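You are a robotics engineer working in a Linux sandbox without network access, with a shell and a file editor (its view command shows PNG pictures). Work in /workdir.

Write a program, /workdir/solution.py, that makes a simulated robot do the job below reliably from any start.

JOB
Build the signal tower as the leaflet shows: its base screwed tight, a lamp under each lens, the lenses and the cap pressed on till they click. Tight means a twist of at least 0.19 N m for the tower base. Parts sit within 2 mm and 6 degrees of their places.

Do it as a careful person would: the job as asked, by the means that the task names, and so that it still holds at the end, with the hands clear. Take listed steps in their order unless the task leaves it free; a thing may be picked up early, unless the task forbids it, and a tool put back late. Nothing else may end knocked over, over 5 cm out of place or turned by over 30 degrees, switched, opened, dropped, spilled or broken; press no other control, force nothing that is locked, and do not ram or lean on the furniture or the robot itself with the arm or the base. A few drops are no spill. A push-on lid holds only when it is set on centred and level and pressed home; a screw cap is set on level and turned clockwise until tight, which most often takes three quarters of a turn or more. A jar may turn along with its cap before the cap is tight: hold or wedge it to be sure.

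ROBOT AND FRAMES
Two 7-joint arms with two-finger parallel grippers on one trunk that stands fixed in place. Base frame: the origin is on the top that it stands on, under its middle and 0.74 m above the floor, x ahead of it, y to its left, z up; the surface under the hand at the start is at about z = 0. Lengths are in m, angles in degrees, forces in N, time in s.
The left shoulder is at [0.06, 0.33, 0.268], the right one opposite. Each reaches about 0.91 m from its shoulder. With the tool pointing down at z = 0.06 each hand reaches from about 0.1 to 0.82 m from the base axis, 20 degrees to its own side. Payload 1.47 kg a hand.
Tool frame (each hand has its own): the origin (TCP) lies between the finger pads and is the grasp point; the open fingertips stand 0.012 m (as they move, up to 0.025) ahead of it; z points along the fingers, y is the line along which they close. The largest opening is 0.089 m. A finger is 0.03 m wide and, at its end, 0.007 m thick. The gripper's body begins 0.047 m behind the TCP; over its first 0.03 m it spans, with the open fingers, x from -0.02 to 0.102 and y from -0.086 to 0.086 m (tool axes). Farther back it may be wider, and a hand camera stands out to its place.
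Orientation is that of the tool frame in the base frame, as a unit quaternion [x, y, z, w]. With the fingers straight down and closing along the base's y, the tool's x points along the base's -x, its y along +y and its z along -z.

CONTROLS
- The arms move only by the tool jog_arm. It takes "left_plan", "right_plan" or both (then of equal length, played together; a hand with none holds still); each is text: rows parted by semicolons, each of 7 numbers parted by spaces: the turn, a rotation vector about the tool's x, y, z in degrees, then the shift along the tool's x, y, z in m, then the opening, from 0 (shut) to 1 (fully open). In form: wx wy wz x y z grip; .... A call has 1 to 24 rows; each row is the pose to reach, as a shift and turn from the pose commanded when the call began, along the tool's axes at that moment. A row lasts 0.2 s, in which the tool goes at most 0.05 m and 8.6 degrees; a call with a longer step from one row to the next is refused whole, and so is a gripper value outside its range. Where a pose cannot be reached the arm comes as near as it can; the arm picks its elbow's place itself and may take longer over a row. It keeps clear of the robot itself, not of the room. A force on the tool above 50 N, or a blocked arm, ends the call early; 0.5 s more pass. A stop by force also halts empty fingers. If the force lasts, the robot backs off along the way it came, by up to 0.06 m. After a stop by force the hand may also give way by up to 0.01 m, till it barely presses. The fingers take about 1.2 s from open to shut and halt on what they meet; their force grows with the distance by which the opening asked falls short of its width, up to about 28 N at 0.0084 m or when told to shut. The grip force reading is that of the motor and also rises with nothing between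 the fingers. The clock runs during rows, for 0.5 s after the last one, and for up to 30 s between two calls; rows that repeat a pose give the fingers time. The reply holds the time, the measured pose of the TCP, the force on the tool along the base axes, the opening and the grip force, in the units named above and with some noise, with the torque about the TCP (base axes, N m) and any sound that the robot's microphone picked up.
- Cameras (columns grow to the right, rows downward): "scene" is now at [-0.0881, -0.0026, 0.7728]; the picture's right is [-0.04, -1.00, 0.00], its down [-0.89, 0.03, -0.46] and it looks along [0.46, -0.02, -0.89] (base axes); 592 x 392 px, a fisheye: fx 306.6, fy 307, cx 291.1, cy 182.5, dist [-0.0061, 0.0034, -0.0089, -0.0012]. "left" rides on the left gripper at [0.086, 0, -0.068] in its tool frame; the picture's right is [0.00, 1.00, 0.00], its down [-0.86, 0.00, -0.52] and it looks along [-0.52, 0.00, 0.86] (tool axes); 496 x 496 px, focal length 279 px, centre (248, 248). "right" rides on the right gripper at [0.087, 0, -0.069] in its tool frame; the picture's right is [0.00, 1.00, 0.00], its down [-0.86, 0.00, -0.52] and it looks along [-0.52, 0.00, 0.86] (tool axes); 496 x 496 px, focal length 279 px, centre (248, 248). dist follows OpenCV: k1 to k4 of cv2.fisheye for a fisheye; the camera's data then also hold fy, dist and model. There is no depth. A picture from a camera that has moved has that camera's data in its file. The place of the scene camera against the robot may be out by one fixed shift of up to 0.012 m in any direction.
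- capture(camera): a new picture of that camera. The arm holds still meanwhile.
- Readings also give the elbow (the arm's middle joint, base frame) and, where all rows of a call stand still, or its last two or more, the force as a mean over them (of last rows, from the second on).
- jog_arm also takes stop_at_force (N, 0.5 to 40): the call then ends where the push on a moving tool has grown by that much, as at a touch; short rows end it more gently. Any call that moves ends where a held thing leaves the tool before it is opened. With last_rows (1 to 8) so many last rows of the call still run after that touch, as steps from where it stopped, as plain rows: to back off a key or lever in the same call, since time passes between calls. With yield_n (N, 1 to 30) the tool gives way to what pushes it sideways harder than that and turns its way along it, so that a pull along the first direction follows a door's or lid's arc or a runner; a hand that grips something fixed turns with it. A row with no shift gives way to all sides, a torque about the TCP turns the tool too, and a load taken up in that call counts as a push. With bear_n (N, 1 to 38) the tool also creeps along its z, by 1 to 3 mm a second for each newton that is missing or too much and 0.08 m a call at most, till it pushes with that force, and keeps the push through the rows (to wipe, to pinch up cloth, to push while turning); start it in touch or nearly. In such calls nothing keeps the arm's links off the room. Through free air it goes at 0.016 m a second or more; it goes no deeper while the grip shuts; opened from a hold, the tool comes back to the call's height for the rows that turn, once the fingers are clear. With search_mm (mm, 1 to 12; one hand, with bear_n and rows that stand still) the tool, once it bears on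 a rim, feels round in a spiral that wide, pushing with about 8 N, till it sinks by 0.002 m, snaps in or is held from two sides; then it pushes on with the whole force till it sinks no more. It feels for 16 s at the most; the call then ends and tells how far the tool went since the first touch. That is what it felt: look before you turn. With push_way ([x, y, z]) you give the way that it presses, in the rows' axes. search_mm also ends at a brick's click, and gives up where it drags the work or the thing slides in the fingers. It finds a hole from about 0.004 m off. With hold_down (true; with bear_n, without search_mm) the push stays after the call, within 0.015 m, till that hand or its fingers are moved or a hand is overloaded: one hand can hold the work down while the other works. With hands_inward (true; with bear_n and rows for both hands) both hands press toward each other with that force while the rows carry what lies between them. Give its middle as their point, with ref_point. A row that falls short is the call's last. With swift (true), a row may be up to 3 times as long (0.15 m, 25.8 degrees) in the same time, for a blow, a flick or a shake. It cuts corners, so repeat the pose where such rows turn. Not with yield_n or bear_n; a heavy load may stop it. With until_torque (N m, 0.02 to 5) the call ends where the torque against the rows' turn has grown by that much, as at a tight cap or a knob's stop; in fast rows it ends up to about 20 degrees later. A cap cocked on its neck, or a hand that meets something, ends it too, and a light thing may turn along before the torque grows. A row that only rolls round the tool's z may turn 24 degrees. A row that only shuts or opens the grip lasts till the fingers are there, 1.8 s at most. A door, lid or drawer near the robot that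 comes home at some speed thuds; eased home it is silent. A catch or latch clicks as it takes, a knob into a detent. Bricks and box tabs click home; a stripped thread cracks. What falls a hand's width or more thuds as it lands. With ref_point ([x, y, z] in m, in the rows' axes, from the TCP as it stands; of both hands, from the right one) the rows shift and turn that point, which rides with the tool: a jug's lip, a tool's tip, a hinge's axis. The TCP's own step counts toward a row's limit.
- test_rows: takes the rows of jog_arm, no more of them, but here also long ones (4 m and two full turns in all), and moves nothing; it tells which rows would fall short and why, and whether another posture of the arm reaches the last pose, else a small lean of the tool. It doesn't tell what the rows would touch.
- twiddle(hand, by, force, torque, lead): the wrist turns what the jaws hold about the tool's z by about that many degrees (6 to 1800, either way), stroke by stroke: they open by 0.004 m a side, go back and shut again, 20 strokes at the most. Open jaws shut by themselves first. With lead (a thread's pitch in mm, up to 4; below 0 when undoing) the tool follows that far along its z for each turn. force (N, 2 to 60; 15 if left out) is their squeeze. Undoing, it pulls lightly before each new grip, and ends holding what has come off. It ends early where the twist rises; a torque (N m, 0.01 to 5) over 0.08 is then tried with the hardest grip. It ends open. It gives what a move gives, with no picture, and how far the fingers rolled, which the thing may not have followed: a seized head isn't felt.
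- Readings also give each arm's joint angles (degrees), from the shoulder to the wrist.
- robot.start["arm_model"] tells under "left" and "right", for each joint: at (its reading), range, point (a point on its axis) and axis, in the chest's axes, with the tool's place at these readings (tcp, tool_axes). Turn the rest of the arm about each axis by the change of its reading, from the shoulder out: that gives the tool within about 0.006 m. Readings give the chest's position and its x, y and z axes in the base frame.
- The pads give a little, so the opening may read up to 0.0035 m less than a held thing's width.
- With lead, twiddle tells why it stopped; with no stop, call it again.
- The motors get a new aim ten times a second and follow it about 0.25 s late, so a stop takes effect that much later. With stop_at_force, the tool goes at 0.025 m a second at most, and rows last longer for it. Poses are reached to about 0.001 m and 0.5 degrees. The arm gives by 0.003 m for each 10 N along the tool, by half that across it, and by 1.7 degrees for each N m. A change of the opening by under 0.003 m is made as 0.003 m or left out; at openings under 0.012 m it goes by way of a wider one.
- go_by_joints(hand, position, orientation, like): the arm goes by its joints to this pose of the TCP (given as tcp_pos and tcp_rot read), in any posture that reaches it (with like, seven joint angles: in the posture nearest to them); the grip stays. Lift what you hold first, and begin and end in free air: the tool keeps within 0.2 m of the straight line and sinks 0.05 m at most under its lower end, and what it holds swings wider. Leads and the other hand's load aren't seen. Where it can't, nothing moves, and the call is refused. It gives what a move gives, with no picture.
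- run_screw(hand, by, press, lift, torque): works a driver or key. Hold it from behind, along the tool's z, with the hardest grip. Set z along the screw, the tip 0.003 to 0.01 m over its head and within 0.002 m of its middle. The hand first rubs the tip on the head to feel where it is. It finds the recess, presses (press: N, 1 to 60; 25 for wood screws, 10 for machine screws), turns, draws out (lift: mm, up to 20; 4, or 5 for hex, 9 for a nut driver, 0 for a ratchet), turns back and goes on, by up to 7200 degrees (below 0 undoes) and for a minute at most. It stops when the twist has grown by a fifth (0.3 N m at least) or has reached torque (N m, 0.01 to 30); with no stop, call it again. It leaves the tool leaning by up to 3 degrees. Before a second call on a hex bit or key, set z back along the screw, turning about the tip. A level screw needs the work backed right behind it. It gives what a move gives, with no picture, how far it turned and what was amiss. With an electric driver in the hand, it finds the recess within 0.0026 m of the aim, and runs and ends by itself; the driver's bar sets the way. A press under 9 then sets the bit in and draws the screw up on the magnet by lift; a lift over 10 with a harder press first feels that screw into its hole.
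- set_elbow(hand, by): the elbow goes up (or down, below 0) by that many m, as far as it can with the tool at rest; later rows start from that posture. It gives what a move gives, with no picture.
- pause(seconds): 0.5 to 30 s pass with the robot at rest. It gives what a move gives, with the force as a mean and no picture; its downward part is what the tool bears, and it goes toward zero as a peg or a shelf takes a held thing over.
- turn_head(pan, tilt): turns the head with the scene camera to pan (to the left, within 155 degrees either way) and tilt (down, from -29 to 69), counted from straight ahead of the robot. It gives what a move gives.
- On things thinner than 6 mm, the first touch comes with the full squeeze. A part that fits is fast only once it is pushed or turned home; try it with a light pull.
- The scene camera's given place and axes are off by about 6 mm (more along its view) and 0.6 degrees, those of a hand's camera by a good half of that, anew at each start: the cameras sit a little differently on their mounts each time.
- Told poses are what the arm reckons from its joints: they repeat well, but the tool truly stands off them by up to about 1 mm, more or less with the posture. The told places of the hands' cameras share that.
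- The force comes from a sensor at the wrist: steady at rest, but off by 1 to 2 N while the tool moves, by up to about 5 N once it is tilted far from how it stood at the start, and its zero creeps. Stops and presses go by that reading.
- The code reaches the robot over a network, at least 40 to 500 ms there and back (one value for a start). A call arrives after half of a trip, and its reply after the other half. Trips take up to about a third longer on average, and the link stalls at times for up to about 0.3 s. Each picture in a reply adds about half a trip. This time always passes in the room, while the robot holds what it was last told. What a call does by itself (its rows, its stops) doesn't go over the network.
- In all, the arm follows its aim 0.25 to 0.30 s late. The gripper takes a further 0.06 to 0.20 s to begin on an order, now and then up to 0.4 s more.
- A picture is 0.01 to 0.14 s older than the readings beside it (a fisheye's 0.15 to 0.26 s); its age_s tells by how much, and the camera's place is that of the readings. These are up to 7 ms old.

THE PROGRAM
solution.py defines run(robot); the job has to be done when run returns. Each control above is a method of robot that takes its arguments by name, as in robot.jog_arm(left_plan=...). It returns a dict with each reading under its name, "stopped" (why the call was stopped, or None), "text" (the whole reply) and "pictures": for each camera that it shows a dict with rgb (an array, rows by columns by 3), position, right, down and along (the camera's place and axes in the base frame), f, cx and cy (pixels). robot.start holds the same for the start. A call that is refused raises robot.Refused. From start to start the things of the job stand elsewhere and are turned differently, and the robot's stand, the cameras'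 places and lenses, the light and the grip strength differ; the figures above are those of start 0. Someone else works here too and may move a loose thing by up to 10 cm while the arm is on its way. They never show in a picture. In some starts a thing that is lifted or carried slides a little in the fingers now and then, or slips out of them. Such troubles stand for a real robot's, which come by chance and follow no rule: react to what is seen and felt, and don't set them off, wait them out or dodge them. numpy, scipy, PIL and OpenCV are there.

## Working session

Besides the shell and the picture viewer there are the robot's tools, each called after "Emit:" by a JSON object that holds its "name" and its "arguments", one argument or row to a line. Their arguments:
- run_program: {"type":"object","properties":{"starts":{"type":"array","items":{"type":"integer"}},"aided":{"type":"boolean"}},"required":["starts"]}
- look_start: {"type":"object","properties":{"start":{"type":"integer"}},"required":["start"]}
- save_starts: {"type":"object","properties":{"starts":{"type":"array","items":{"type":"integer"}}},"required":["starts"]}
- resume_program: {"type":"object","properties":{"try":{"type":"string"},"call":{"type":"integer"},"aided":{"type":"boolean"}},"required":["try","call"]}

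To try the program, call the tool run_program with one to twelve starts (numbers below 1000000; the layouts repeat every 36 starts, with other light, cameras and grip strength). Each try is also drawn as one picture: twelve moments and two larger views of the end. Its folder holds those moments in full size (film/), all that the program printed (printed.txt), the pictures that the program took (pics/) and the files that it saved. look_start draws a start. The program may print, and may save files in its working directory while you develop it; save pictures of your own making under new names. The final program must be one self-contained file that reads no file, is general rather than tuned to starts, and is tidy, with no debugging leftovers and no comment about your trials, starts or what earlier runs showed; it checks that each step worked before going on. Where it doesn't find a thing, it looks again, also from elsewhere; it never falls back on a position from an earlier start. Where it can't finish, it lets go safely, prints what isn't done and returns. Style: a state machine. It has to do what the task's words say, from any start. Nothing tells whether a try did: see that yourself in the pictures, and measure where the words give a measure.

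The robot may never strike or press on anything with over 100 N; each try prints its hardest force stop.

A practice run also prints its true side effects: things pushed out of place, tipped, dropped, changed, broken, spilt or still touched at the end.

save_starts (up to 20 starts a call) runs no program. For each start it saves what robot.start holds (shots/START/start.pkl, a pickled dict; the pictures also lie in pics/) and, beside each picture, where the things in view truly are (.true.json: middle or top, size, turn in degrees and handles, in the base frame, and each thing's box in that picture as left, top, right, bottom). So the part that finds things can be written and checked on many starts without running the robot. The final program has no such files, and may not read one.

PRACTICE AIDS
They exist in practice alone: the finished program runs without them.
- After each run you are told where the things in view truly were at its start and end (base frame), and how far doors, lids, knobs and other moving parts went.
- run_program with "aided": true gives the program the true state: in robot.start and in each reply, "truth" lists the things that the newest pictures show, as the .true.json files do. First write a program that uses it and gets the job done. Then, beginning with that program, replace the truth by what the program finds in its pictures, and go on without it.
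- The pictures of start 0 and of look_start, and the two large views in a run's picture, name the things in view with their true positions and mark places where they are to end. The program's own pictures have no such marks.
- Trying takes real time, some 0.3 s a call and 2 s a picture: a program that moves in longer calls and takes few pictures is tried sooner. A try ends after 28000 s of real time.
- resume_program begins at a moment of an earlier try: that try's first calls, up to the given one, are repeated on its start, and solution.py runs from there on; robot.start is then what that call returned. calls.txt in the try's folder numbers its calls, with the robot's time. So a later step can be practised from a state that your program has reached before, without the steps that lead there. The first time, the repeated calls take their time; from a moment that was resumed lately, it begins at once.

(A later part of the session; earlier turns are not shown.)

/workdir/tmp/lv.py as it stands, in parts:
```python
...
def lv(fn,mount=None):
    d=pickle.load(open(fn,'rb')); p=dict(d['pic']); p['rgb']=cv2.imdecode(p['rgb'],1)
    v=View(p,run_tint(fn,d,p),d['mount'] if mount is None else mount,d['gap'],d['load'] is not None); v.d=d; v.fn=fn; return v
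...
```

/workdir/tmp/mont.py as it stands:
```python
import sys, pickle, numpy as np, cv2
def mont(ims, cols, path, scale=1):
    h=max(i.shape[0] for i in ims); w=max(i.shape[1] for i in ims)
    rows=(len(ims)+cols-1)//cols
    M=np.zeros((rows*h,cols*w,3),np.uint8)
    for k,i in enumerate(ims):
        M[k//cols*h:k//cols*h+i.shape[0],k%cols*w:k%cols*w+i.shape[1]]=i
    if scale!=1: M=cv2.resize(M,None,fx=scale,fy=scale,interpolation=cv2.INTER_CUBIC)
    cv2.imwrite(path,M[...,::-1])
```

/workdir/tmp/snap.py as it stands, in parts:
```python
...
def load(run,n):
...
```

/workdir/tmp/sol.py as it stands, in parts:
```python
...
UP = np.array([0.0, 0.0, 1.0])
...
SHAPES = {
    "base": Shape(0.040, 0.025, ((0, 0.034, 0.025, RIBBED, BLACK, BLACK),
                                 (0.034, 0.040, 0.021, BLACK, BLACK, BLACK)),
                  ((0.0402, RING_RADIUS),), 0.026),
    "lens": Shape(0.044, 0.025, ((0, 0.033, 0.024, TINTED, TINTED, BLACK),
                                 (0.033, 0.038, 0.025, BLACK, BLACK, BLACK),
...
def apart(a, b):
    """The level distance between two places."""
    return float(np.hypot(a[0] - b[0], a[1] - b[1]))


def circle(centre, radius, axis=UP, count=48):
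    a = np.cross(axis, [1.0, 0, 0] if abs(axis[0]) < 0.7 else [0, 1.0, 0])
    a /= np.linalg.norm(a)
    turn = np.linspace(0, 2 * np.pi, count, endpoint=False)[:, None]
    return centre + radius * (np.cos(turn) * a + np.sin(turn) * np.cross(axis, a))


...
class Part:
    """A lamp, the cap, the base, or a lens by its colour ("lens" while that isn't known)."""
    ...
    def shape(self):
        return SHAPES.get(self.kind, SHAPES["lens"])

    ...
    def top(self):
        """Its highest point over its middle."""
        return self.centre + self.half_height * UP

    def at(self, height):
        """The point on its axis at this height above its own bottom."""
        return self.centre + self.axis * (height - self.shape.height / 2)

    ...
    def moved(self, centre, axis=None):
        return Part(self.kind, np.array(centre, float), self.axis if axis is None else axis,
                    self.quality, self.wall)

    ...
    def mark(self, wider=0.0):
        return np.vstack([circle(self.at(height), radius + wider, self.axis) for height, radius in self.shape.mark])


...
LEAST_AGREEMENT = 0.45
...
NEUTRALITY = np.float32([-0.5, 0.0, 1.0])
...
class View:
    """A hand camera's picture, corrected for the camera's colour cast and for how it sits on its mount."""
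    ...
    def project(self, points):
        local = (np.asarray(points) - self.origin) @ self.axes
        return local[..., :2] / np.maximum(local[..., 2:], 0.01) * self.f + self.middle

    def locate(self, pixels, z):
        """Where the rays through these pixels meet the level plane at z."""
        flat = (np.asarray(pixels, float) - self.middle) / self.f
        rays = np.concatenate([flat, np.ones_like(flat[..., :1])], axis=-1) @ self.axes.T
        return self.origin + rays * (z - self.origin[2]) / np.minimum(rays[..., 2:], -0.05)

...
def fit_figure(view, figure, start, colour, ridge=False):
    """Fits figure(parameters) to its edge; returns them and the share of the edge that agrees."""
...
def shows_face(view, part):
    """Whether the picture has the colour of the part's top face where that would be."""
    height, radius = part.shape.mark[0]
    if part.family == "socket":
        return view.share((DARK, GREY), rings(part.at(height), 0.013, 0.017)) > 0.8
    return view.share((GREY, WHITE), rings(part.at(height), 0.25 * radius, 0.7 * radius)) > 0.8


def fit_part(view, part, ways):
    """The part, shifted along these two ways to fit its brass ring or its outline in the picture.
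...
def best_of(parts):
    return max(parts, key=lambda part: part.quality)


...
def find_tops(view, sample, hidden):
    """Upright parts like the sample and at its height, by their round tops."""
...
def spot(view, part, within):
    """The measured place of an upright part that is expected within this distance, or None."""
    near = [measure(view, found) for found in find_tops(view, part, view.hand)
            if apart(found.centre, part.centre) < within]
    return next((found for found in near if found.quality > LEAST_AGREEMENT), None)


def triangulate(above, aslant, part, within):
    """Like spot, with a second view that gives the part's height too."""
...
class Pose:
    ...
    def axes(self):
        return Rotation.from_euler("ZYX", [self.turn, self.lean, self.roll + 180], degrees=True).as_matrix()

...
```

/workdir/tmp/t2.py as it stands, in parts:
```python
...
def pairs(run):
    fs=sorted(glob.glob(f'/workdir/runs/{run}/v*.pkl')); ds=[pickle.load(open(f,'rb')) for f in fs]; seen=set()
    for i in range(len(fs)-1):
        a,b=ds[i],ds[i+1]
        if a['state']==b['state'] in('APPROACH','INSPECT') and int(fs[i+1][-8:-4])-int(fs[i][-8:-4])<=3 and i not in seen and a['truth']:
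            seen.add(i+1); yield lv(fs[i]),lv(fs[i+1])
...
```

View /workdir/tmp/a.png

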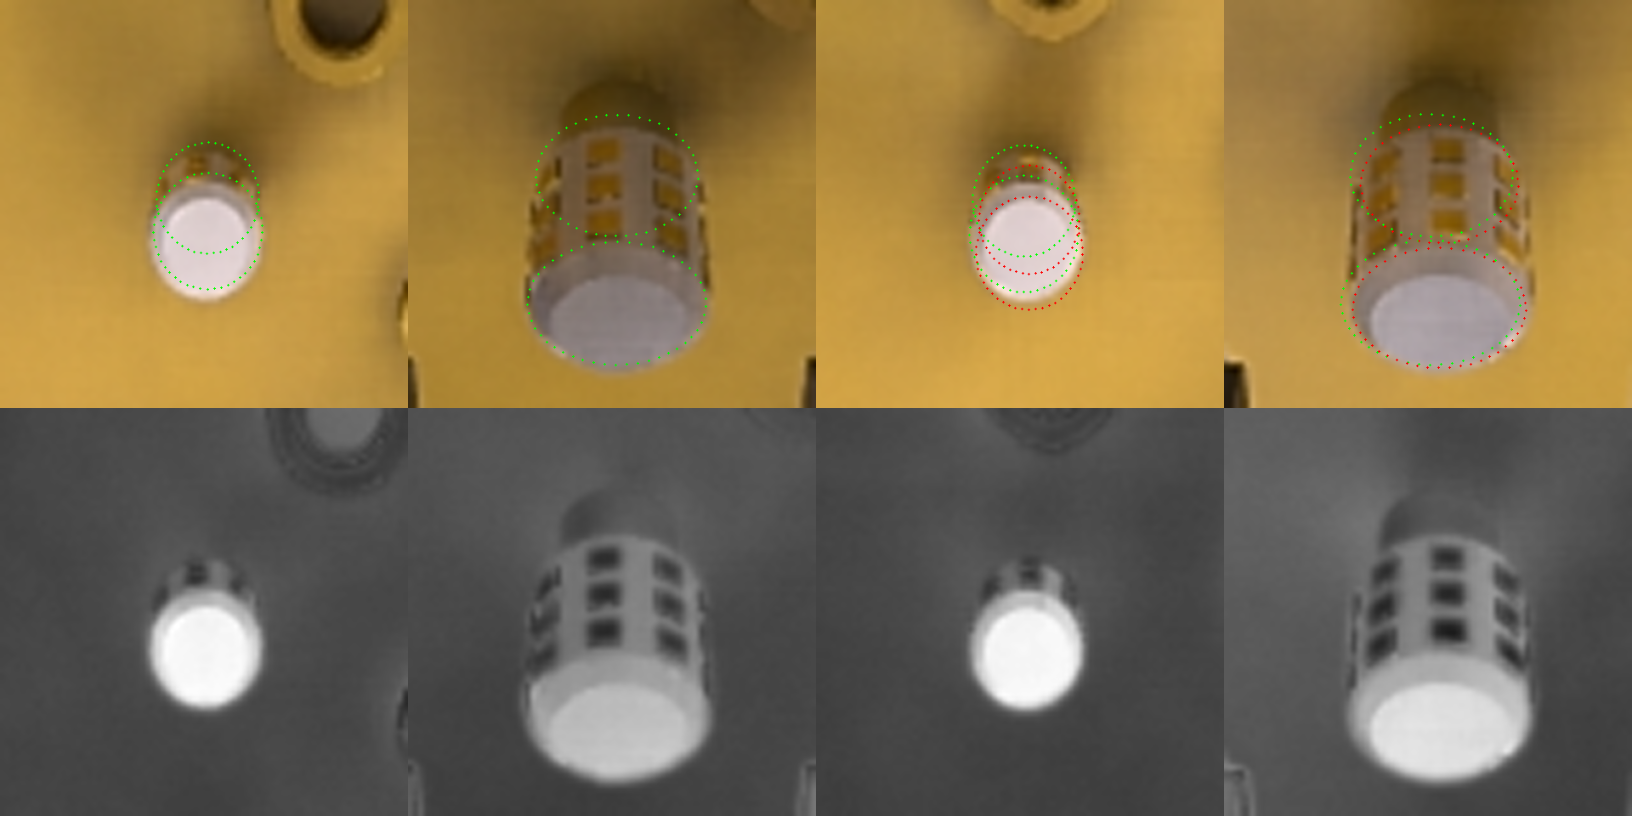

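```bash
cd /workdir && export OMP_NUM_THREADS=1 && ls runs | cut -d_ -f1 | uniq -c | tr '\n' ' '; echo; for r in $(ls runs | cut -d_ -f1 | uniq); do n=$(ls runs/${r}_*/v*.pkl 2>/dev/null | wc -l); s=$(ls runs/${r}_*/s*APPROACH.bin 2>/dev/null | wc -l); [ $n -gt 0 ] && echo -n "$r:$n/$s "; done; df -h . | tail -1
```

```text
      1 003       1 004       1 005       1 006       1 007       1 008       1 009       1 010       1 011       6 012       1 013       1 014       1 015       1 016       1 017       3 018       1 019       1 020       1 021       1 022       1 023       3 024       6 025       1 026       1 027       1 028       1 029       1 030       1 031       1 032       1 033       6 034      12 035      12 036      10 037       6 038       1 039       3 040       6 041       1 042       1 043       1 044       6 045       1 046       1 047      12 048      12 052       1 053       1 054       1 055       1 056       1 057      12 058       1 059       1 060 
013:24/0 014:24/0 015:29/0 017:51/0 018:114/0 024:228/0 025:497/0 034:449/76 035:893/134 036:771/104 037:724/104 038:619/125 039:5/0 040:116/0 041:786/118 042:55/9 043:34/6 044:32/5 045:895/145 046:23/4 047:60/13 048:1232/123 052:874/127 059:72/10 /dev/vda        252G   16G   66G  19% /
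```

```bash
cd /workdir && export OMP_NUM_THREADS=1 && cat > tmp/pairs.py <<'EOF'
"""collects (above, aslant, truth) pairs from dev runs -> tmp/pairs.pkl"""
import sys,pickle,glob,os; sys.path.insert(0,'/workdir/tmp')
from lv import *
KN={'plug-in lamp':'lamp','tower cap':'cap','tower base':'base','green lens':'green','blue lens':'blue','red lens':'red','orange lens':'orange'}
out=[]
for run in sorted(glob.glob('/workdir/runs/0*')):
    fs=sorted(glob.glob(run+'/v*.pkl'))
    if int(os.path.basename(run)[:3])<34 or len(fs)<30: continue
    ds=[pickle.load(open(f,'rb')) for f in fs]
    for i in range(len(fs)-1):
        a,b=ds[i],ds[i+1]
        if a['side']!=b['side'] or a['state']!=b['state'] or a['state'] not in('APPROACH','INSPECT') or not b['truth'] or not a['truth']: continue
        if int(fs[i+1][-8:-4])-int(fs[i][-8:-4])>4: continue
        ia,ib=(i,i+1) if a['state']=='APPROACH' else (i+1,i)
        A,B=ds[ia],ds[ib]
        T=[(KN[t['name']],np.array(t['centre'])) for t in B['truth'] if t['name'] in KN and t['tilt']<3]
        tip=np.array(B['pos'])+Rotation.from_quat(B['rot']).as_matrix()[:,2]*0.05
        T=[t for t in T if apart(t[1],tip)<0.015 and 0<B['pos'][2]-t[1][2]<0.11]
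        if not T: continue
        k,c=max(T,key=lambda t:t[1][2]+SHAPES.get(t[0],SHAPES['lens']).height/2)
        if not any(KN.get(t['name'])==k and np.linalg.norm(t['centre']-c)<0.0015 for t in A['truth']): continue
        if apart(A['pic']['position'],c)>0.06: continue
        out.append((a['state'],k,c,fs[ia],fs[ib]))
pickle.dump(out,open('/workdir/tmp/pairs.pkl','wb'))
from collections import Counter
print(Counter((s,k if k in('lamp','cap') else 'socket') for s,k,*_ in out))
EOF
python3 tmp/pairs.py
cat > tmp/t31.py <<'EOF'
"""t31.py FAMILY STATE [degrade]: triangulation error against truth"""
import sys,pickle; sys.path.insert(0,'/workdir/tmp')
from lv import *
import sol
P=[p for p in pickle.load(open('/workdir/tmp/pairs.pkl','rb')) if p[0]==sys.argv[2] and Part(p[1],0).family==sys.argv[1]]
rng=np.random.default_rng(1); E=[]; miss=[]
for s,k,c,fa,fb in P:
    A,B=lv(fa),lv(fb)
    start=Part(k,c*[1,1,0]+[0,0,(0.002+Part(k,0).shape.height/2) if s=='APPROACH' else c[2]])
    f=sol.triangulate(A,B,start,0.012)
    if not f: miss.append(fa[14:-4]); continue
    e=(f.centre-c)*1000; h=B.axes[:,2]*[1,1,0]; h/=np.linalg.norm(h)
    E.append((e@h,np.cross(h,e)[2],e[2],f.quality,fa[14:-4],np.degrees(np.arctan2(apart(A.origin,c),A.origin[2]-c[2])),A.origin[2]))
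X=np.array([e[:4] for e in E]); print(len(P),'miss',len(miss),miss[:12]); print('mean',X.mean(0),'sd',X.std(0),'\n99%',np.percentile(np.abs(X[:,:3]),99,axis=0),'max',np.abs(X[:,:3]).max(0))
for e in sorted(E,key=lambda e:-np.linalg.norm(e[:3]))[:8]: print(np.array(e[:4]),e[4],round(e[5]),round(e[6],2))
EOF
(python3 tmp/t31.py lamp APPROACH > tmp/o1.txt &  python3 tmp/t31.py lamp INSPECT > tmp/o2.txt; python3 tmp/t31.py cap APPROACH >> tmp/o2.txt; wait); cat tmp/o1.txt tmp/o2.txt
```

```text
Counter({('INSPECT', 'socket'): 505, ('INSPECT', 'lamp'): 393, ('APPROACH', 'socket'): 386, ('APPROACH', 'lamp'): 337, ('INSPECT', 'cap'): 70, ('APPROACH', 'cap'): 67})
337 miss 3 ['047_start14/v0291', '047_start14/v0365', '047_start14/v0440']
mean [0.26 0.01 0.06 0.78] sd [0.98 0.94 0.68 0.09] 
99% [2.27 2.19 2.05] max [2.87 2.82 2.16]
[ 1.49 -2.16 -2.16  0.83] 048_start91/v0220 6 0.2
[-1.33  2.82  1.25  0.62] 035_start42/v0300 7 0.17
[-1.99  2.24  1.38  0.57] 035_start39/v0234 8 0.17
[ 2.87 -1.1   0.51  0.85] 034_start35/v0141 3 0.17
[-1.44  1.51  2.06  0.69] 038_start7/v0521 4 0.16
[ 2.37 -1.15  0.78  0.79] 034_start35/v0075 3 0.17
[ 2.55  0.67 -0.    0.85] 034_start35/v0206 3 0.17
[ 1.64  1.88 -0.79  0.9 ] 037_start56/v0080 5 0.17
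393 miss 0 []
mean [0.23 0.1  0.21 0.74] sd [0.95 0.94 0.59 0.05] 
99% [2.4  2.05 1.58] max [2.77 2.89 2.42]
[ 1.04 -1.85  2.42  0.65] 038_start5/v0363 4 0.31
[ 2.66 -0.08  1.41  0.71] 034_start35/v0230 3 0.29
[-1.89  0.84  2.11  0.64] 045_start10/v0433 2 0.5
[ 2.77 -0.67  0.53  0.75] 034_start35/v0163 3 0.25
[ 0.28  2.89 -0.11  0.72] 037_start56/v0327 6 0.33
[-0.31  2.65  0.77  0.72] 037_start56/v0177 6 0.25
[ 2.67  0.16 -0.71  0.78] 038_start5/v0317 4 0.29
[ 2.57 -0.58  0.5   0.75] 034_start35/v0098 3 0.22
67 miss 2 ['044_start7/v0656', '047_start14/v0507']
mean [ 0.32  0.08 -0.51  0.87] sd [1.04 0.95 0.59 0.1 ] 
99% [2.37 1.93 1.79] max [2.38 2.02 1.82]
[ 2.37  0.84 -0.62  0.94] 037_start62/v0342 5 0.15
[ 1.28 -1.83 -1.22  0.89] 048_start91/v0372 16 0.15
[ 1.79 -0.19 -1.77  0.93] 052_start1007/v0384 6 0.15
[ 1.13 -1.31 -1.77  0.88] 059_start121/v0352 5 0.19
[ 2.38  0.45 -0.18  0.62] 038_start5/v0512 5 0.15
[ 2.03  0.44 -1.09  0.78] 041_start5/v0688 5 0.15
[ 2.27  0.16 -0.47  0.82] 048_start92/v0376 5 0.16
[ 1.02  1.41 -1.37  0.81] 037_start56/v0372 6 0.16
```

```bash
cd /workdir && export OMP_NUM_THREADS=1 && cat > tmp/t32.py <<'EOF'
"""cache of socket-based offsets and light views for lamp/cap pairs"""
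import sys,pickle; sys.path.insert(0,'/workdir/tmp')
from lv import *
import sol, collections
P=pickle.load(open('/workdir/tmp/pairs.pkl','rb'))
off=collections.defaultdict(list)
for s,k,c,fa,fb in P[int(sys.argv[1])::2]:
    A,B=lv(fa),lv(fb)
    start=Part(k,c*[1,1,0]+[0,0,(0.002+Part(k,0).shape.height/2) if s=='APPROACH' else c[2]])
    f=sol.triangulate(A,B,start,0.012)
    if f: off[(fa.rsplit('/',1)[0],A.d['side'])].append((s,k,f.centre-c))
pickle.dump(dict(off),open(f'/workdir/tmp/off{sys.argv[1]}.pkl','wb'))
EOF
time (python3 tmp/t32.py 0 & python3 tmp/t32.py 1; wait)
python3 - <<'EOF'
import pickle,numpy as np,collections
np.set_printoptions(suppress=True,precision=2)
off=collections.defaultdict(list)
for i in '01':
    for k,v in pickle.load(open(f'/workdir/tmp/off{i}.pkl','rb')).items(): off[k]+=v
M={k:np.median([e for _,_,e in v],axis=0)*[1,1,0] for k,v in off.items()}
pickle.dump(M,open('/workdir/tmp/off.pkl','wb'))
R=collections.defaultdict(list)
for k,v in off.items():
    for s,kind,e in v: R[s,kind if kind in('lamp','cap') else 'socket'].append((e-M[k])*1000)
for k,v in R.items(): v=np.array(v); print(k,len(v),v.mean(0),v.std(0),np.abs(v).max(0))
EOF
```

```text
('APPROACH', 'socket') 386 [ 0.02  0.04 -0.11] [0.34 0.3  0.31] [1.16 1.09 1.05]
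('APPROACH', 'lamp') 334 [-0.02 -0.01  0.05] [0.39 0.38 0.68] [1.41 2.05 2.16]
('APPROACH', 'cap') 65 [-0.1   0.14 -0.52] [0.4  0.42 0.59] [1.18 1.47 1.82]
('INSPECT', 'socket') 469 [ 0.02 -0.03  0.05] [0.29 0.26 0.44] [1.27 1.11 1.64]
('INSPECT', 'lamp') 393 [-0.02  0.04  0.22] [0.35 0.31 0.59] [1.18 1.03 2.42]
('INSPECT', 'cap') 70 [ 0.19 -0.24 -0.62] [0.3  0.32 0.49] [1.02 1.09 2.17]
real	9m30.398s
user	18m17.035s
sys	0m5.943s
```

```bash
cd /workdir && export OMP_NUM_THREADS=1 && cat > tmp/t33.py <<'EOF'
"""cropped views of lamp/cap pairs"""
import sys,pickle; sys.path.insert(0,'/workdir/tmp')
from lv import *
M=pickle.load(open('/workdir/tmp/off.pkl','rb'))
def crop(v,c,h):
    u=v.project(c).astype(int); lo=np.maximum(u-h,0); sl=(slice(lo[1],u[1]+h),slice(lo[0],u[0]+h))
    return dict(rgb=v.rgb[sl].copy(),sorts=v.sorts[sl].copy(),hand=v.hand[sl].copy(),f=v.f,middle=v.middle-lo,origin=v.origin,axes=v.axes)
if __name__=='__main__':
  P=[p for p in pickle.load(open('/workdir/tmp/pairs.pkl','rb')) if p[1] in('lamp','cap')]
  out=[]
  for s,k,c,fa,fb in P[int(sys.argv[1])::2]:
    A,B=lv(fa),lv(fb); key=(fa.rsplit('/',1)[0],A.d['side'])
    if key not in M: continue
    start=Part(k,c*[1,1,0]+[0,0,(0.002+Part(k,0).shape.height/2) if s=='APPROACH' else c[2]])
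    tops=[p for p in find_tops(A,start,A.hand) if apart(p.centre,c)<0.012]
    if tops: out.append((s,k,c+M[key],tops[0].centre,crop(A,c,70 if k=='lamp' else 110),crop(B,c,80 if k=='lamp' else 130),fa[14:-4]))
  pickle.dump(out,open(f'/workdir/tmp/crops{sys.argv[1]}.pkl','wb'))
EOF
time (python3 tmp/t33.py 0 & python3 tmp/t33.py 1; wait); ls -la tmp/crops*
```

```text
-rw-r--r-- 1 agent agent       749 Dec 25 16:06 tmp/crops.py
-rw-r--r-- 1 agent agent 340279171 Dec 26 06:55 tmp/crops0.pkl
-rw-r--r-- 1 agent agent 338631260 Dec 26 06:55 tmp/crops1.pkl
real	1m22.495s
user	2m36.095s
sys	0m4.794s
```

```bash
cd /workdir && export OMP_NUM_THREADS=1 && cat > tmp/t34.py <<'EOF'
import sys,pickle; sys.path.insert(0,'/workdir/tmp')
from sol import *
import sol
np.set_printoptions(suppress=True,precision=2,linewidth=220)
def mk(d):
    v=View.__new__(View); vars(v).update(d); return v
def load(kind):
    D=pickle.load(open('/workdir/tmp/crops0.pkl','rb'))+pickle.load(open('/workdir/tmp/crops1.pkl','rb'))
    return [(s,k,c,g,mk(a),mk(b),n) for s,k,c,g,a,b,n in D if k==kind]
def fit(view,part,marks):
    fig=lambda v: np.vstack([circle(part.at(h)+np.r_[v[:2],0],r+v[2]) for h,r in marks])
    v,q=fit_figure(view,fig,np.zeros(3),NEUTRALITY); return v,q
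if __name__=='__main__':
    kind=sys.argv[1]; D=load(kind); mark=SHAPES[kind].mark
    rows=[]
    for s,k,c,g,A,B,n in D:
        P=Part(k,c); top=P.at(mark[0][0])
        G=Part(k,np.r_[A.locate(A.project(Part(k,g).at(mark[0][0])),top[2])[:2],c[2]])
        h=(c-A.origin)*[1,1,0]; ang=np.degrees(np.arctan2(np.linalg.norm(h),A.origin[2]-top[2])); h/=np.linalg.norm(h)
        hb=(c-B.origin)*[1,1,0]; hb/=np.linalg.norm(hb)
        r=[s=='APPROACH',ang,(G.centre-c)@h*1000]
        for V,st,hh in ((A,G,h),(B,P,hb)):
            for m in (mark,mark[:1]):
                v,q=fit(V,st,m); r+=[(st.centre+np.r_[v[:2],0]-c)@hh*1000,v[2]*1000,q]
        rows.append(r)
    R=np.array(rows); np.save(f'/workdir/tmp/R_{kind}.npy',R)
    print('cols: n | coarse | above full e,dr,q | above top | aslant full | aslant top')
    for ap in (1,0):
        for lo,hi in ((0,4),(4,6),(6,8),(8,11),(11,14),(14,30)):
            X=R[(R[:,0]==ap)&(R[:,1]>=lo)&(R[:,1]<hi)]
            if len(X): print(ap,lo,hi,len(X),'mean',X[:,2:].mean(0),'\n            sd  ',X[:,2:].std(0))
EOF
time (python3 tmp/t34.py lamp > tmp/o1.txt & python3 tmp/t34.py cap > tmp/o2.txt; wait); cat tmp/o1.txt tmp/o2.txt
```

```text
cols: n | coarse | above full e,dr,q | above top | aslant full | aslant top
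1 0 4 30 mean [ 0.28  0.12  0.16  1.    0.12  0.16  1.    0.23 -0.17  0.74 -0.39  0.3   0.84] 
            sd   [0.55 0.43 0.06 0.   0.43 0.05 0.   0.46 0.3  0.1  0.54 0.35 0.08]
1 4 6 169 mean [ 0.16  0.07  0.14  0.98 -0.01  0.19  1.    0.15 -0.15  0.74 -0.56  0.34  0.84] 
            sd   [0.45 0.35 0.07 0.03 0.34 0.06 0.01 0.46 0.29 0.1  0.42 0.14 0.07]
1 6 8 96 mean [ 0.09  0.03  0.12  0.89 -0.09  0.18  0.98  0.12 -0.16  0.77 -0.54  0.29  0.86] 
            sd   [0.49 0.39 0.06 0.05 0.39 0.05 0.02 0.5  0.3  0.1  0.51 0.28 0.07]
1 8 11 7 mean [ 0.12  0.04  0.12  0.82 -0.02  0.16  0.98  0.33 -0.29  0.72 -0.44  0.33  0.84] 
            sd   [0.27 0.31 0.04 0.04 0.32 0.04 0.02 0.3  0.38 0.12 0.32 0.1  0.03]
1 11 14 4 mean [ 0.44  0.15  0.05  0.78  0.    0.15  0.97  0.17 -0.12  0.82 -0.5   0.28  0.79] 
            sd   [0.43 0.22 0.03 0.03 0.21 0.01 0.02 0.24 0.09 0.03 0.23 0.02 0.03]
1 14 30 28 mean [ 0.16 -0.09  0.12  0.73 -0.22  0.21  0.98  0.07 -0.15  0.76 -0.65  0.34  0.81] 
            sd   [0.36 0.27 0.08 0.05 0.28 0.06 0.02 0.42 0.22 0.07 0.46 0.11 0.07]
0 0 4 64 mean [ 0.24  0.04  0.24  1.    0.04  0.24  1.    0.28 -0.08  0.7  -0.2   0.27  0.96] 
            sd   [0.52 0.37 0.06 0.   0.37 0.06 0.   0.36 0.14 0.06 0.32 0.04 0.04]
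0 4 6 184 mean [ 0.24  0.1   0.21  0.98  0.05  0.24  1.    0.28 -0.04  0.72 -0.21  0.3   0.94] 
            sd   [0.43 0.32 0.05 0.03 0.32 0.05 0.01 0.39 0.12 0.05 0.36 0.05 0.04]
0 6 8 142 mean [ 0.08  0.02  0.18  0.88 -0.08  0.24  0.97  0.14 -0.05  0.71 -0.36  0.29  0.94] 
            sd   [0.42 0.29 0.06 0.04 0.28 0.04 0.03 0.33 0.14 0.05 0.31 0.06 0.04]
0 8 11 3 mean [ 0.39  0.07  0.16  0.81  0.01  0.2   0.98  0.29 -0.17  0.69 -0.29  0.24  0.94] 
            sd   [0.47 0.17 0.02 0.01 0.17 0.01 0.01 0.31 0.06 0.01 0.29 0.02 0.03]
cols: n | coarse | above full e,dr,q | above top | aslant full | aslant top
1 0 4 6 mean [-0.12  0.04  0.38  0.86  0.04  0.38  0.86 -0.3  -0.08  0.84 -0.1  -0.23  0.9 ] 
            sd   [0.37 0.44 0.25 0.05 0.44 0.25 0.05 0.26 0.07 0.07 0.23 0.06 0.08]
1 4 6 32 mean [-0.06  0.09  0.22  0.88  0.1   0.22  0.88 -0.06 -0.08  0.85  0.1  -0.22  0.91] 
            sd   [0.39 0.36 0.27 0.06 0.36 0.27 0.06 0.49 0.11 0.1  0.49 0.1  0.08]
1 6 8 20 mean [-0.11  0.03  0.17  0.87  0.03  0.18  0.87 -0.17 -0.07  0.86  0.02 -0.22  0.88] 
            sd   [0.6  0.45 0.21 0.06 0.46 0.21 0.06 0.46 0.1  0.08 0.46 0.09 0.08]
1 8 11 2 mean [-0.32 -0.41  0.25  0.93 -0.41  0.29  0.85 -0.07 -0.01  0.9   0.08 -0.14  0.77] 
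            sd   [0.27 0.3  0.   0.01 0.12 0.27 0.01 0.56 0.14 0.01 0.53 0.14 0.16]
1 14 30 5 mean [-0.49 -0.16  0.01  0.76  0.03 -0.13  0.9  -0.35 -0.02  0.7  -0.15 -0.19  0.98] 
            sd   [0.79 0.65 0.11 0.12 0.64 0.14 0.03 0.38 0.08 0.17 0.42 0.04 0.02]
0 0 4 5 mean [ 0.02 -0.34  0.59  0.92 -0.34  0.59  0.92 -0.7  -0.13  0.84 -0.4  -0.32  0.94] 
            sd   [0.48 0.27 0.03 0.03 0.27 0.03 0.03 0.33 0.1  0.04 0.33 0.07 0.06]
0 4 6 38 mean [ 0.02 -0.38  0.59  0.93 -0.38  0.59  0.93 -0.62 -0.05  0.85 -0.3  -0.27  0.88] 
            sd   [0.39 0.34 0.14 0.07 0.34 0.14 0.07 0.31 0.08 0.05 0.31 0.07 0.09]
0 6 8 25 mean [-0.09 -0.38  0.58  0.91 -0.39  0.58  0.91 -0.58 -0.05  0.87 -0.29 -0.26  0.91] 
            sd   [0.33 0.27 0.12 0.06 0.27 0.12 0.06 0.3  0.09 0.03 0.31 0.07 0.08]
0 8 11 2 mean [-0.74 -0.75  0.44  0.85 -0.85  0.56  0.91 -0.84 -0.14  0.9  -0.54 -0.35  0.9 ] 
            sd   [0.22 0.03 0.17 0.05 0.09 0.06 0.01 0.17 0.09 0.04 0.16 0.07 0.03]
real	1m20.984s
user	1m40.011s
sys	0m2.043s
```

```bash
cd /workdir && export OMP_NUM_THREADS=1 && cat > tmp/t35.py <<'EOF'
import sys; sys.path.insert(0,'/workdir/tmp')
from t34 import *
from dataclasses import replace
kind=sys.argv[1]; D=load(kind); step=int(sys.argv[2])
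D=[d for i,d in enumerate(D) if i%step==0 or (d[0]=='APPROACH' and (kind=='cap' or apart(d[4].origin,d[2])>0.025))]
for spec in sys.argv[3:]:
    mark,blur=eval(spec); SHAPES[kind]=replace(SHAPES[kind],mark=mark)
    E={'APPROACH':[],'INSPECT':[]}; miss=0; N={'APPROACH':[],'INSPECT':[]}
    for s,k,c,g,A,B,n in D:
        if blur:
            A,B=mk(vars(A)),mk(vars(B))
            for V in (A,B): V.rgb=cv2.GaussianBlur(V.rgb,(0,0),blur)+np.random.default_rng(0).normal(0,4,V.rgb.shape).astype(np.float32)
        sol.find_tops=lambda *a:[Part(k,g)]
        f=sol.triangulate(A,B,Part(k,g),0.012)
        if not f: miss+=1; continue
        h=(c-B.origin)*[1,1,0]; h/=np.linalg.norm(h); e=(f.centre-c)*1000
        E[s].append([e@h,np.cross(h,e)[2],e[2],f.quality]); N[s].append(n)
    print(spec,'miss',miss)
    for s,X in E.items():
        X=np.array(X); print('  ',s[:3],len(X),'mean',X.mean(0),'sd',X.std(0),'min',X.min(0),'max',X.max(0),N[s][np.abs(X[:,2]).argmax()],flush=True)
EOF
time (python3 tmp/t35.py lamp 4 "((0.0303,0.0089),(0.011,0.0089)),0" "((0.0298,0.0091),),0" "((0.0298,0.0091),),1.0" > tmp/o1.txt & python3 tmp/t35.py cap 2 "((0.018,0.0238),(0.0,0.025)),0" "((0.0185,0.0238),),0" "((0.0185,0.0238),),1.0" > tmp/o2.txt; wait); cat tmp/o1.txt tmp/o2.txt
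```

```text
((0.0303,0.0089),(0.011,0.0089)),0 miss 0
   APP 107 mean [-0.01  0.03  0.08  0.79] sd [0.39 0.4  0.68 0.08] min [-1.32 -1.05 -1.39  0.53] max [0.86 1.91 2.03 0.96] 048_start85/v0287
   INS 96 mean [ 0.03 -0.02  0.16  0.73] sd [0.33 0.34 0.59 0.05] min [-0.94 -1.37 -1.05  0.6 ] max [0.79 0.81 2.11 0.82] 045_start10/v0433
((0.0298,0.0091),),0 miss 0
   APP 107 mean [ 0.01 -0.   -0.2   0.84] sd [0.36 0.39 0.43 0.07] min [-1.36 -1.09 -1.65  0.57] max [0.87 1.75 1.06 0.96] 041_start5/v0421
   INS 96 mean [ 0.04 -0.03  0.02  0.95] sd [0.33 0.34 0.44 0.04] min [-0.93 -1.38 -0.91  0.85] max [0.8  0.83 1.65 1.  ] 045_start10/v0433
((0.0298,0.0091),),1.0 miss 0
   APP 107 mean [ 0.01 -0.   -0.18  0.83] sd [0.35 0.39 0.53 0.08] min [-1.32 -1.05 -1.34  0.53] max [0.9  1.7  3.42 0.96] 041_start5/v0421
   INS 96 mean [ 0.03 -0.02  0.06  0.93] sd [0.32 0.34 0.41 0.04] min [-0.82 -1.38 -0.74  0.79] max [0.79 0.82 1.43 0.99] 045_start10/v0433
((0.018,0.0238),(0.0,0.025)),0 miss 0
   APP 65 mean [ 0.12  0.08 -0.51  0.87] sd [0.46 0.37 0.59 0.1 ] min [-0.95 -0.81 -1.82  0.51] max [1.44 1.15 1.16 0.97] 034_start22/v0376
   INS 35 mean [-0.34 -0.01 -0.65  0.87] sd [0.29 0.28 0.45 0.04] min [-0.95 -0.65 -1.57  0.78] max [0.3  0.43 0.26 0.97] 035_start50/v0414
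((0.0185,0.0238),),0 miss 0
   APP 65 mean [ 0.09  0.06 -0.55  0.9 ] sd [0.45 0.37 0.58 0.08] min [-0.72 -0.82 -1.84  0.64] max [1.48 1.12 1.18 1.  ] 034_start22/v0376
   INS 35 mean [-0.41 -0.   -0.41  0.89] sd [0.29 0.27 0.41 0.09] min [-1.04 -0.62 -1.4   0.6 ] max [0.23 0.45 0.33 1.  ] 035_start50/v0414
((0.0185,0.0238),),1.0 miss 0
   APP 65 mean [ 0.09  0.06 -0.61  0.86] sd [0.43 0.37 0.5  0.07] min [-0.89 -0.87 -1.59  0.67] max [1.46 1.15 0.72 0.97] 034_start22/v0376
   INS 35 mean [-0.34  0.04 -0.58  0.84] sd [0.35 0.29 0.45 0.07] min [-0.95 -0.64 -1.48  0.65] max [0.62 0.51 0.21 0.96] 034_start4/v0419
real	3m53.153s
user	5m45.977s
sys	0m1.399s
```

```bash
cd /workdir && export OMP_NUM_THREADS=1 && cat > tmp/t36.py <<'EOF'
import sys; sys.path.insert(0,'/workdir/tmp')
from t34 import *
from dataclasses import replace
kind=sys.argv[1]; D=load(kind); SHAPES[kind]=replace(SHAPES[kind],mark=((0.0298,0.0091),) if kind=='lamp' else ((0.0185,0.0238),))
tiles=[]
for s,k,c,g,A,B,n in D:
    if n not in sys.argv[2:]: continue
    sol.find_tops=lambda *a:[Part(k,g)]
    f=sol.triangulate(A,B,Part(k,g),0.012); print(n,(f.centre-c)*1000,f.quality)
    first=spot(A,Part(k,g),0.012); top=first.at(SHAPES[kind].mark[0][0]); ray=(top-A.origin)/(top-A.origin)[2]
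    for rise in np.arange(-0.010,0.0141,0.002):
        st=first.moved(first.centre+rise*ray); v,q=fit(B,st,SHAPES[kind].mark); print('   ',round(rise*1000),v*1000,round(q,2),shows_face(B,st.moved(st.centre+np.r_[v[:2],0])),B.project(st.at(0.03)+np.r_[v[:2],0]))
    for W in (A,B):
        u=W.project(c).astype(int); im=np.uint8(np.clip(W.rgb,0,255))[u[1]-40:u[1]+40,u[0]-40:u[0]+40]
        im=cv2.resize(im,None,fx=6,fy=6,interpolation=cv2.INTER_CUBIC)
        m=(W.rgb@NEUTRALITY)[u[1]-40:u[1]+40,u[0]-40:u[0]+40]; m=cv2.resize(np.uint8(np.clip((m+80)*1.4,0,255)),None,fx=6,fy=6,interpolation=cv2.INTER_CUBIC); m=np.dstack([m]*3)
        for P,col in ((Part(k,c),(0,255,0)),(f,(255,0,0))):
            for q in W.project(P.mark()): cv2.circle(im,tuple(np.round((q-u+40+0.5)*6-0.5).astype(int)),1,col,-1)
        tiles.append(np.vstack([im,m]))
cv2.imwrite('/workdir/tmp/a.png',cv2.resize(np.hstack(tiles[:4])[...,::-1],None,fx=0.75,fy=0.75))
EOF
python3 tmp/t36.py lamp 041_start5/v0421 045_start10/v0433
```

```text
041_start5/v0421 [-0.61 -0.45 -1.65] 0.6388888888888888
    -10 [-4.09 -0.99  0.43] 0.64 True [78.69 95.59]
    -8 [-3.36 -0.71  0.64] 0.61 True [78.44 96.42]
    -6 [-2.65 -0.17  0.71] 0.69 False [77.71 97.23]
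    -4 [-1.25  0.    0.56] 0.67 False [77.88 97.13]
    -2 [0.09 0.26 0.41] 0.67 False [77.88 97.1 ]
    0 [1.39 0.56 0.18] 0.67 False [77.76 97.12]
    2 [2.74 0.73 0.07] 0.71 False [77.95 97.11]
    4 [ 1.88  0.63 -1.64] 0.68 True [ 77.86 100.71]
    6 [ 0.56  0.51 -0.2 ] 0.53 False [ 77.65 105.13]
    8 [ 0.88 -0.37  1.09] 0.47 False [ 79.64 107.24]
    10 [0.33 0.29 0.5 ] 0.32 False [ 78.07 110.36]
    12 [-1.53 -0.71  0.46] 0.56 False [ 79.52 116.17]
    14 [-0.05 -0.38  0.23] 0.57 False [ 79.45 116.27]
045_start10/v0433 [0.93 0.13 1.65] 1.0
    -10 [-2.9  -0.27  0.82] 0.28 True [81.13 85.29]
    -8 [-1.84 -0.3   0.7 ] 0.29 True [81.19 85.34]
    -6 [-4.41 -0.39  0.46] 1.0 True [81.34 90.53]
    -4 [-3.26 -0.39  0.33] 1.0 True [81.34 90.54]
    -2 [-2.11 -0.38  0.2 ] 1.0 True [81.34 90.54]
    0 [-0.95 -0.38  0.08] 1.0 True [81.34 90.54]
    2 [ 0.2  -0.38 -0.06] 1.0 True [81.34 90.55]
    4 [ 1.35 -0.38 -0.19] 1.0 True [81.34 90.55]
    6 [ 2.5  -0.37 -0.32] 1.0 True [81.34 90.56]
    8 [ 3.66 -0.37 -0.45] 1.0 True [81.34 90.56]
    10 [ 3.13 -0.37 -2.13] 0.75 True [81.35 93.18]
    12 [ 4.3  -0.36 -2.24] 0.76 True [81.33 93.2 ]
    14 [ 4.23 -0.18 -1.19] 0.4 True [80.99 95.19]
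```

View /workdir/tmp/a.png

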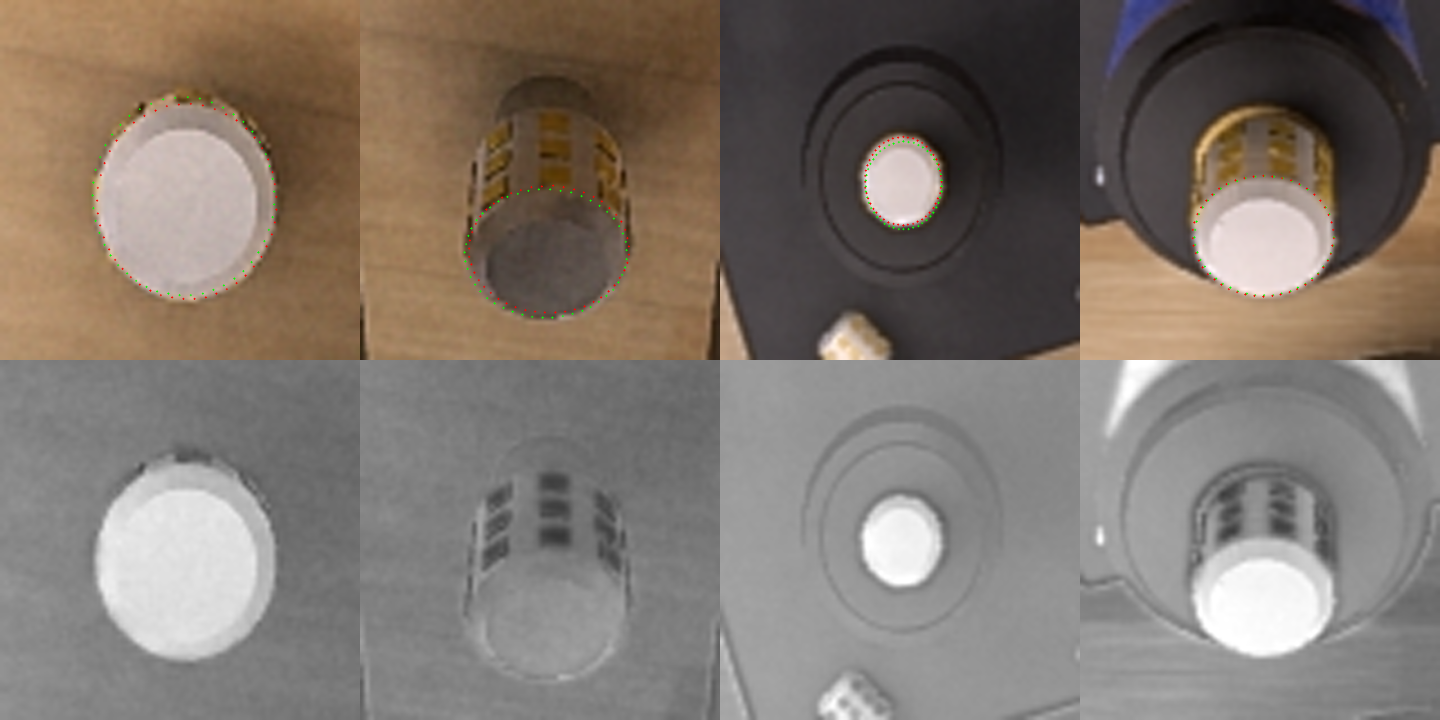

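```bash
cd /workdir && export OMP_NUM_THREADS=1 && cat > tmp/t37.py <<'EOF'
import sys,pickle,os; sys.path.insert(0,'/workdir/tmp')
from lv import *
from dataclasses import replace
kind=sys.argv[1]; name={'lamp':'plug-in lamp','cap':'tower cap'}[kind]; marks=[eval(a) for a in sys.argv[3:]]
rows=[]; count=0
for f in sorted(glob.glob('/workdir/runs/0[345]*/v*.pkl')):
    if int(f[14:17])<34: continue
    d=pickle.load(open(f,'rb'))
    if not d['load'] or d['load'][0]!=kind or not d['truth']: continue
    ax=Rotation.from_quat(d['rot']).as_matrix(); c=np.array(d['pos'])+ax@d['load'][1]
    T=[t for t in d['truth'] if t['name']==name and np.linalg.norm(t['centre']-c)<0.015]
    if not T: continue
    true=(c[2]-T[0]['centre'][2])*1000; count+=1
    if count%int(sys.argv[2]) and true<2: continue
    v=lv(f); part=Part(kind,c,ax@d['load'][2]); r=[true]
    for m in marks:
        SHAPES[kind]=replace(SHAPES[kind],mark=m)
        found=best_of(fit_part(v,part.moved(part.centre-s*UP),np.array([UP,v.axes[:,0]])) for s in np.arange(-0.002,0.0141,0.002))
        r+=[(c[2]-found.centre[2])*1000-true,found.quality]
    rows.append(r)
R=np.array(rows); print(len(R),'true slides',np.sort(R[R[:,0]>2,0]))
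for i,m in enumerate(marks):
    e,q=R[:,1+2*i],R[:,2+2*i]; ok=q>LEAST_AGREEMENT
    print(m,'ok',ok.mean(),'mean',e[ok].mean(),'sd',e[ok].std(),'q',np.percentile(q,[1,10,50]),'\n  bad',[(round(a,1),round(b,2)) for a,b in zip(e[ok].tolist(),q[ok].tolist()) if abs(a)>2])
EOF
time (python3 tmp/t37.py lamp 3 "((0.0303,0.0089),(0.011,0.0089))" "((0.0298,0.0091),)" > tmp/o1.txt & python3 tmp/t37.py cap 1 "((0.018,0.0238),(0.0,0.025))" "((0.0185,0.0238),)" > tmp/o2.txt; wait); cat tmp/o1.txt tmp/o2.txt
```

```text
111 true slides [2.06 2.09 2.13 2.24 2.29 2.5  2.67]
((0.0303, 0.0089), (0.011, 0.0089)) ok 1.0 mean 1.4078038637979542 sd 3.3193318073744207 q [0.52 0.57 0.67] 
  bad [(2.3, 0.74), (8.3, 0.68), (2.9, 0.62), (3.4, 0.64), (2.4, 0.61), (2.3, 0.68), (5.8, 0.54), (11.6, 0.6), (3.5, 0.68), (9.2, 0.57), (12.4, 0.56), (9.6, 0.57), (10.1, 0.62), (2.4, 0.72), (11.5, 0.64), (3.0, 0.62), (2.1, 0.68), (11.0, 0.61), (9.6, 0.72), (11.2, 0.67), (9.1, 0.68), (2.4, 0.75), (6.9, 0.58), (2.6, 0.69), (2.6, 0.76), (2.7, 0.57), (2.9, 0.71)]
((0.0298, 0.0091),) ok 1.0 mean 1.3067767257208045 sd 2.7722438687627373 q [0.5  0.54 0.61] 
  bad [(6.5, 0.54), (-3.2, 0.65), (2.3, 0.62), (2.9, 0.57), (6.1, 0.61), (7.5, 0.6), (2.0, 0.6), (2.3, 0.57), (2.3, 0.6), (3.1, 0.65), (10.6, 0.58), (12.9, 0.58), (6.2, 0.58), (2.2, 0.61), (11.1, 0.6), (13.3, 0.62), (11.9, 0.57), (-2.6, 0.93)]
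147 true slides [2.13 2.5  3.49 3.86 3.94 4.42 4.87 5.02]
((0.018, 0.0238), (0.0, 0.025)) ok 0.9931972789115646 mean 0.3859549943449003 sd 1.1766328099342718 q [0.47 0.69 0.78] 
  bad [(9.4, 0.53), (-6.0, 0.49)]
((0.0185, 0.0238),) ok 0.9931972789115646 mean 0.7318896214033538 sd 0.8993284240721376 q [0.48 0.62 0.78] 
  bad [(2.0, 0.51), (-6.1, 0.49), (2.0, 0.83), (2.0, 0.68), (2.9, 0.67), (3.0, 0.61), (2.0, 0.79), (2.1, 0.79)]
real	1m24.446s
user	2m31.878s
sys	0m2.251s
```

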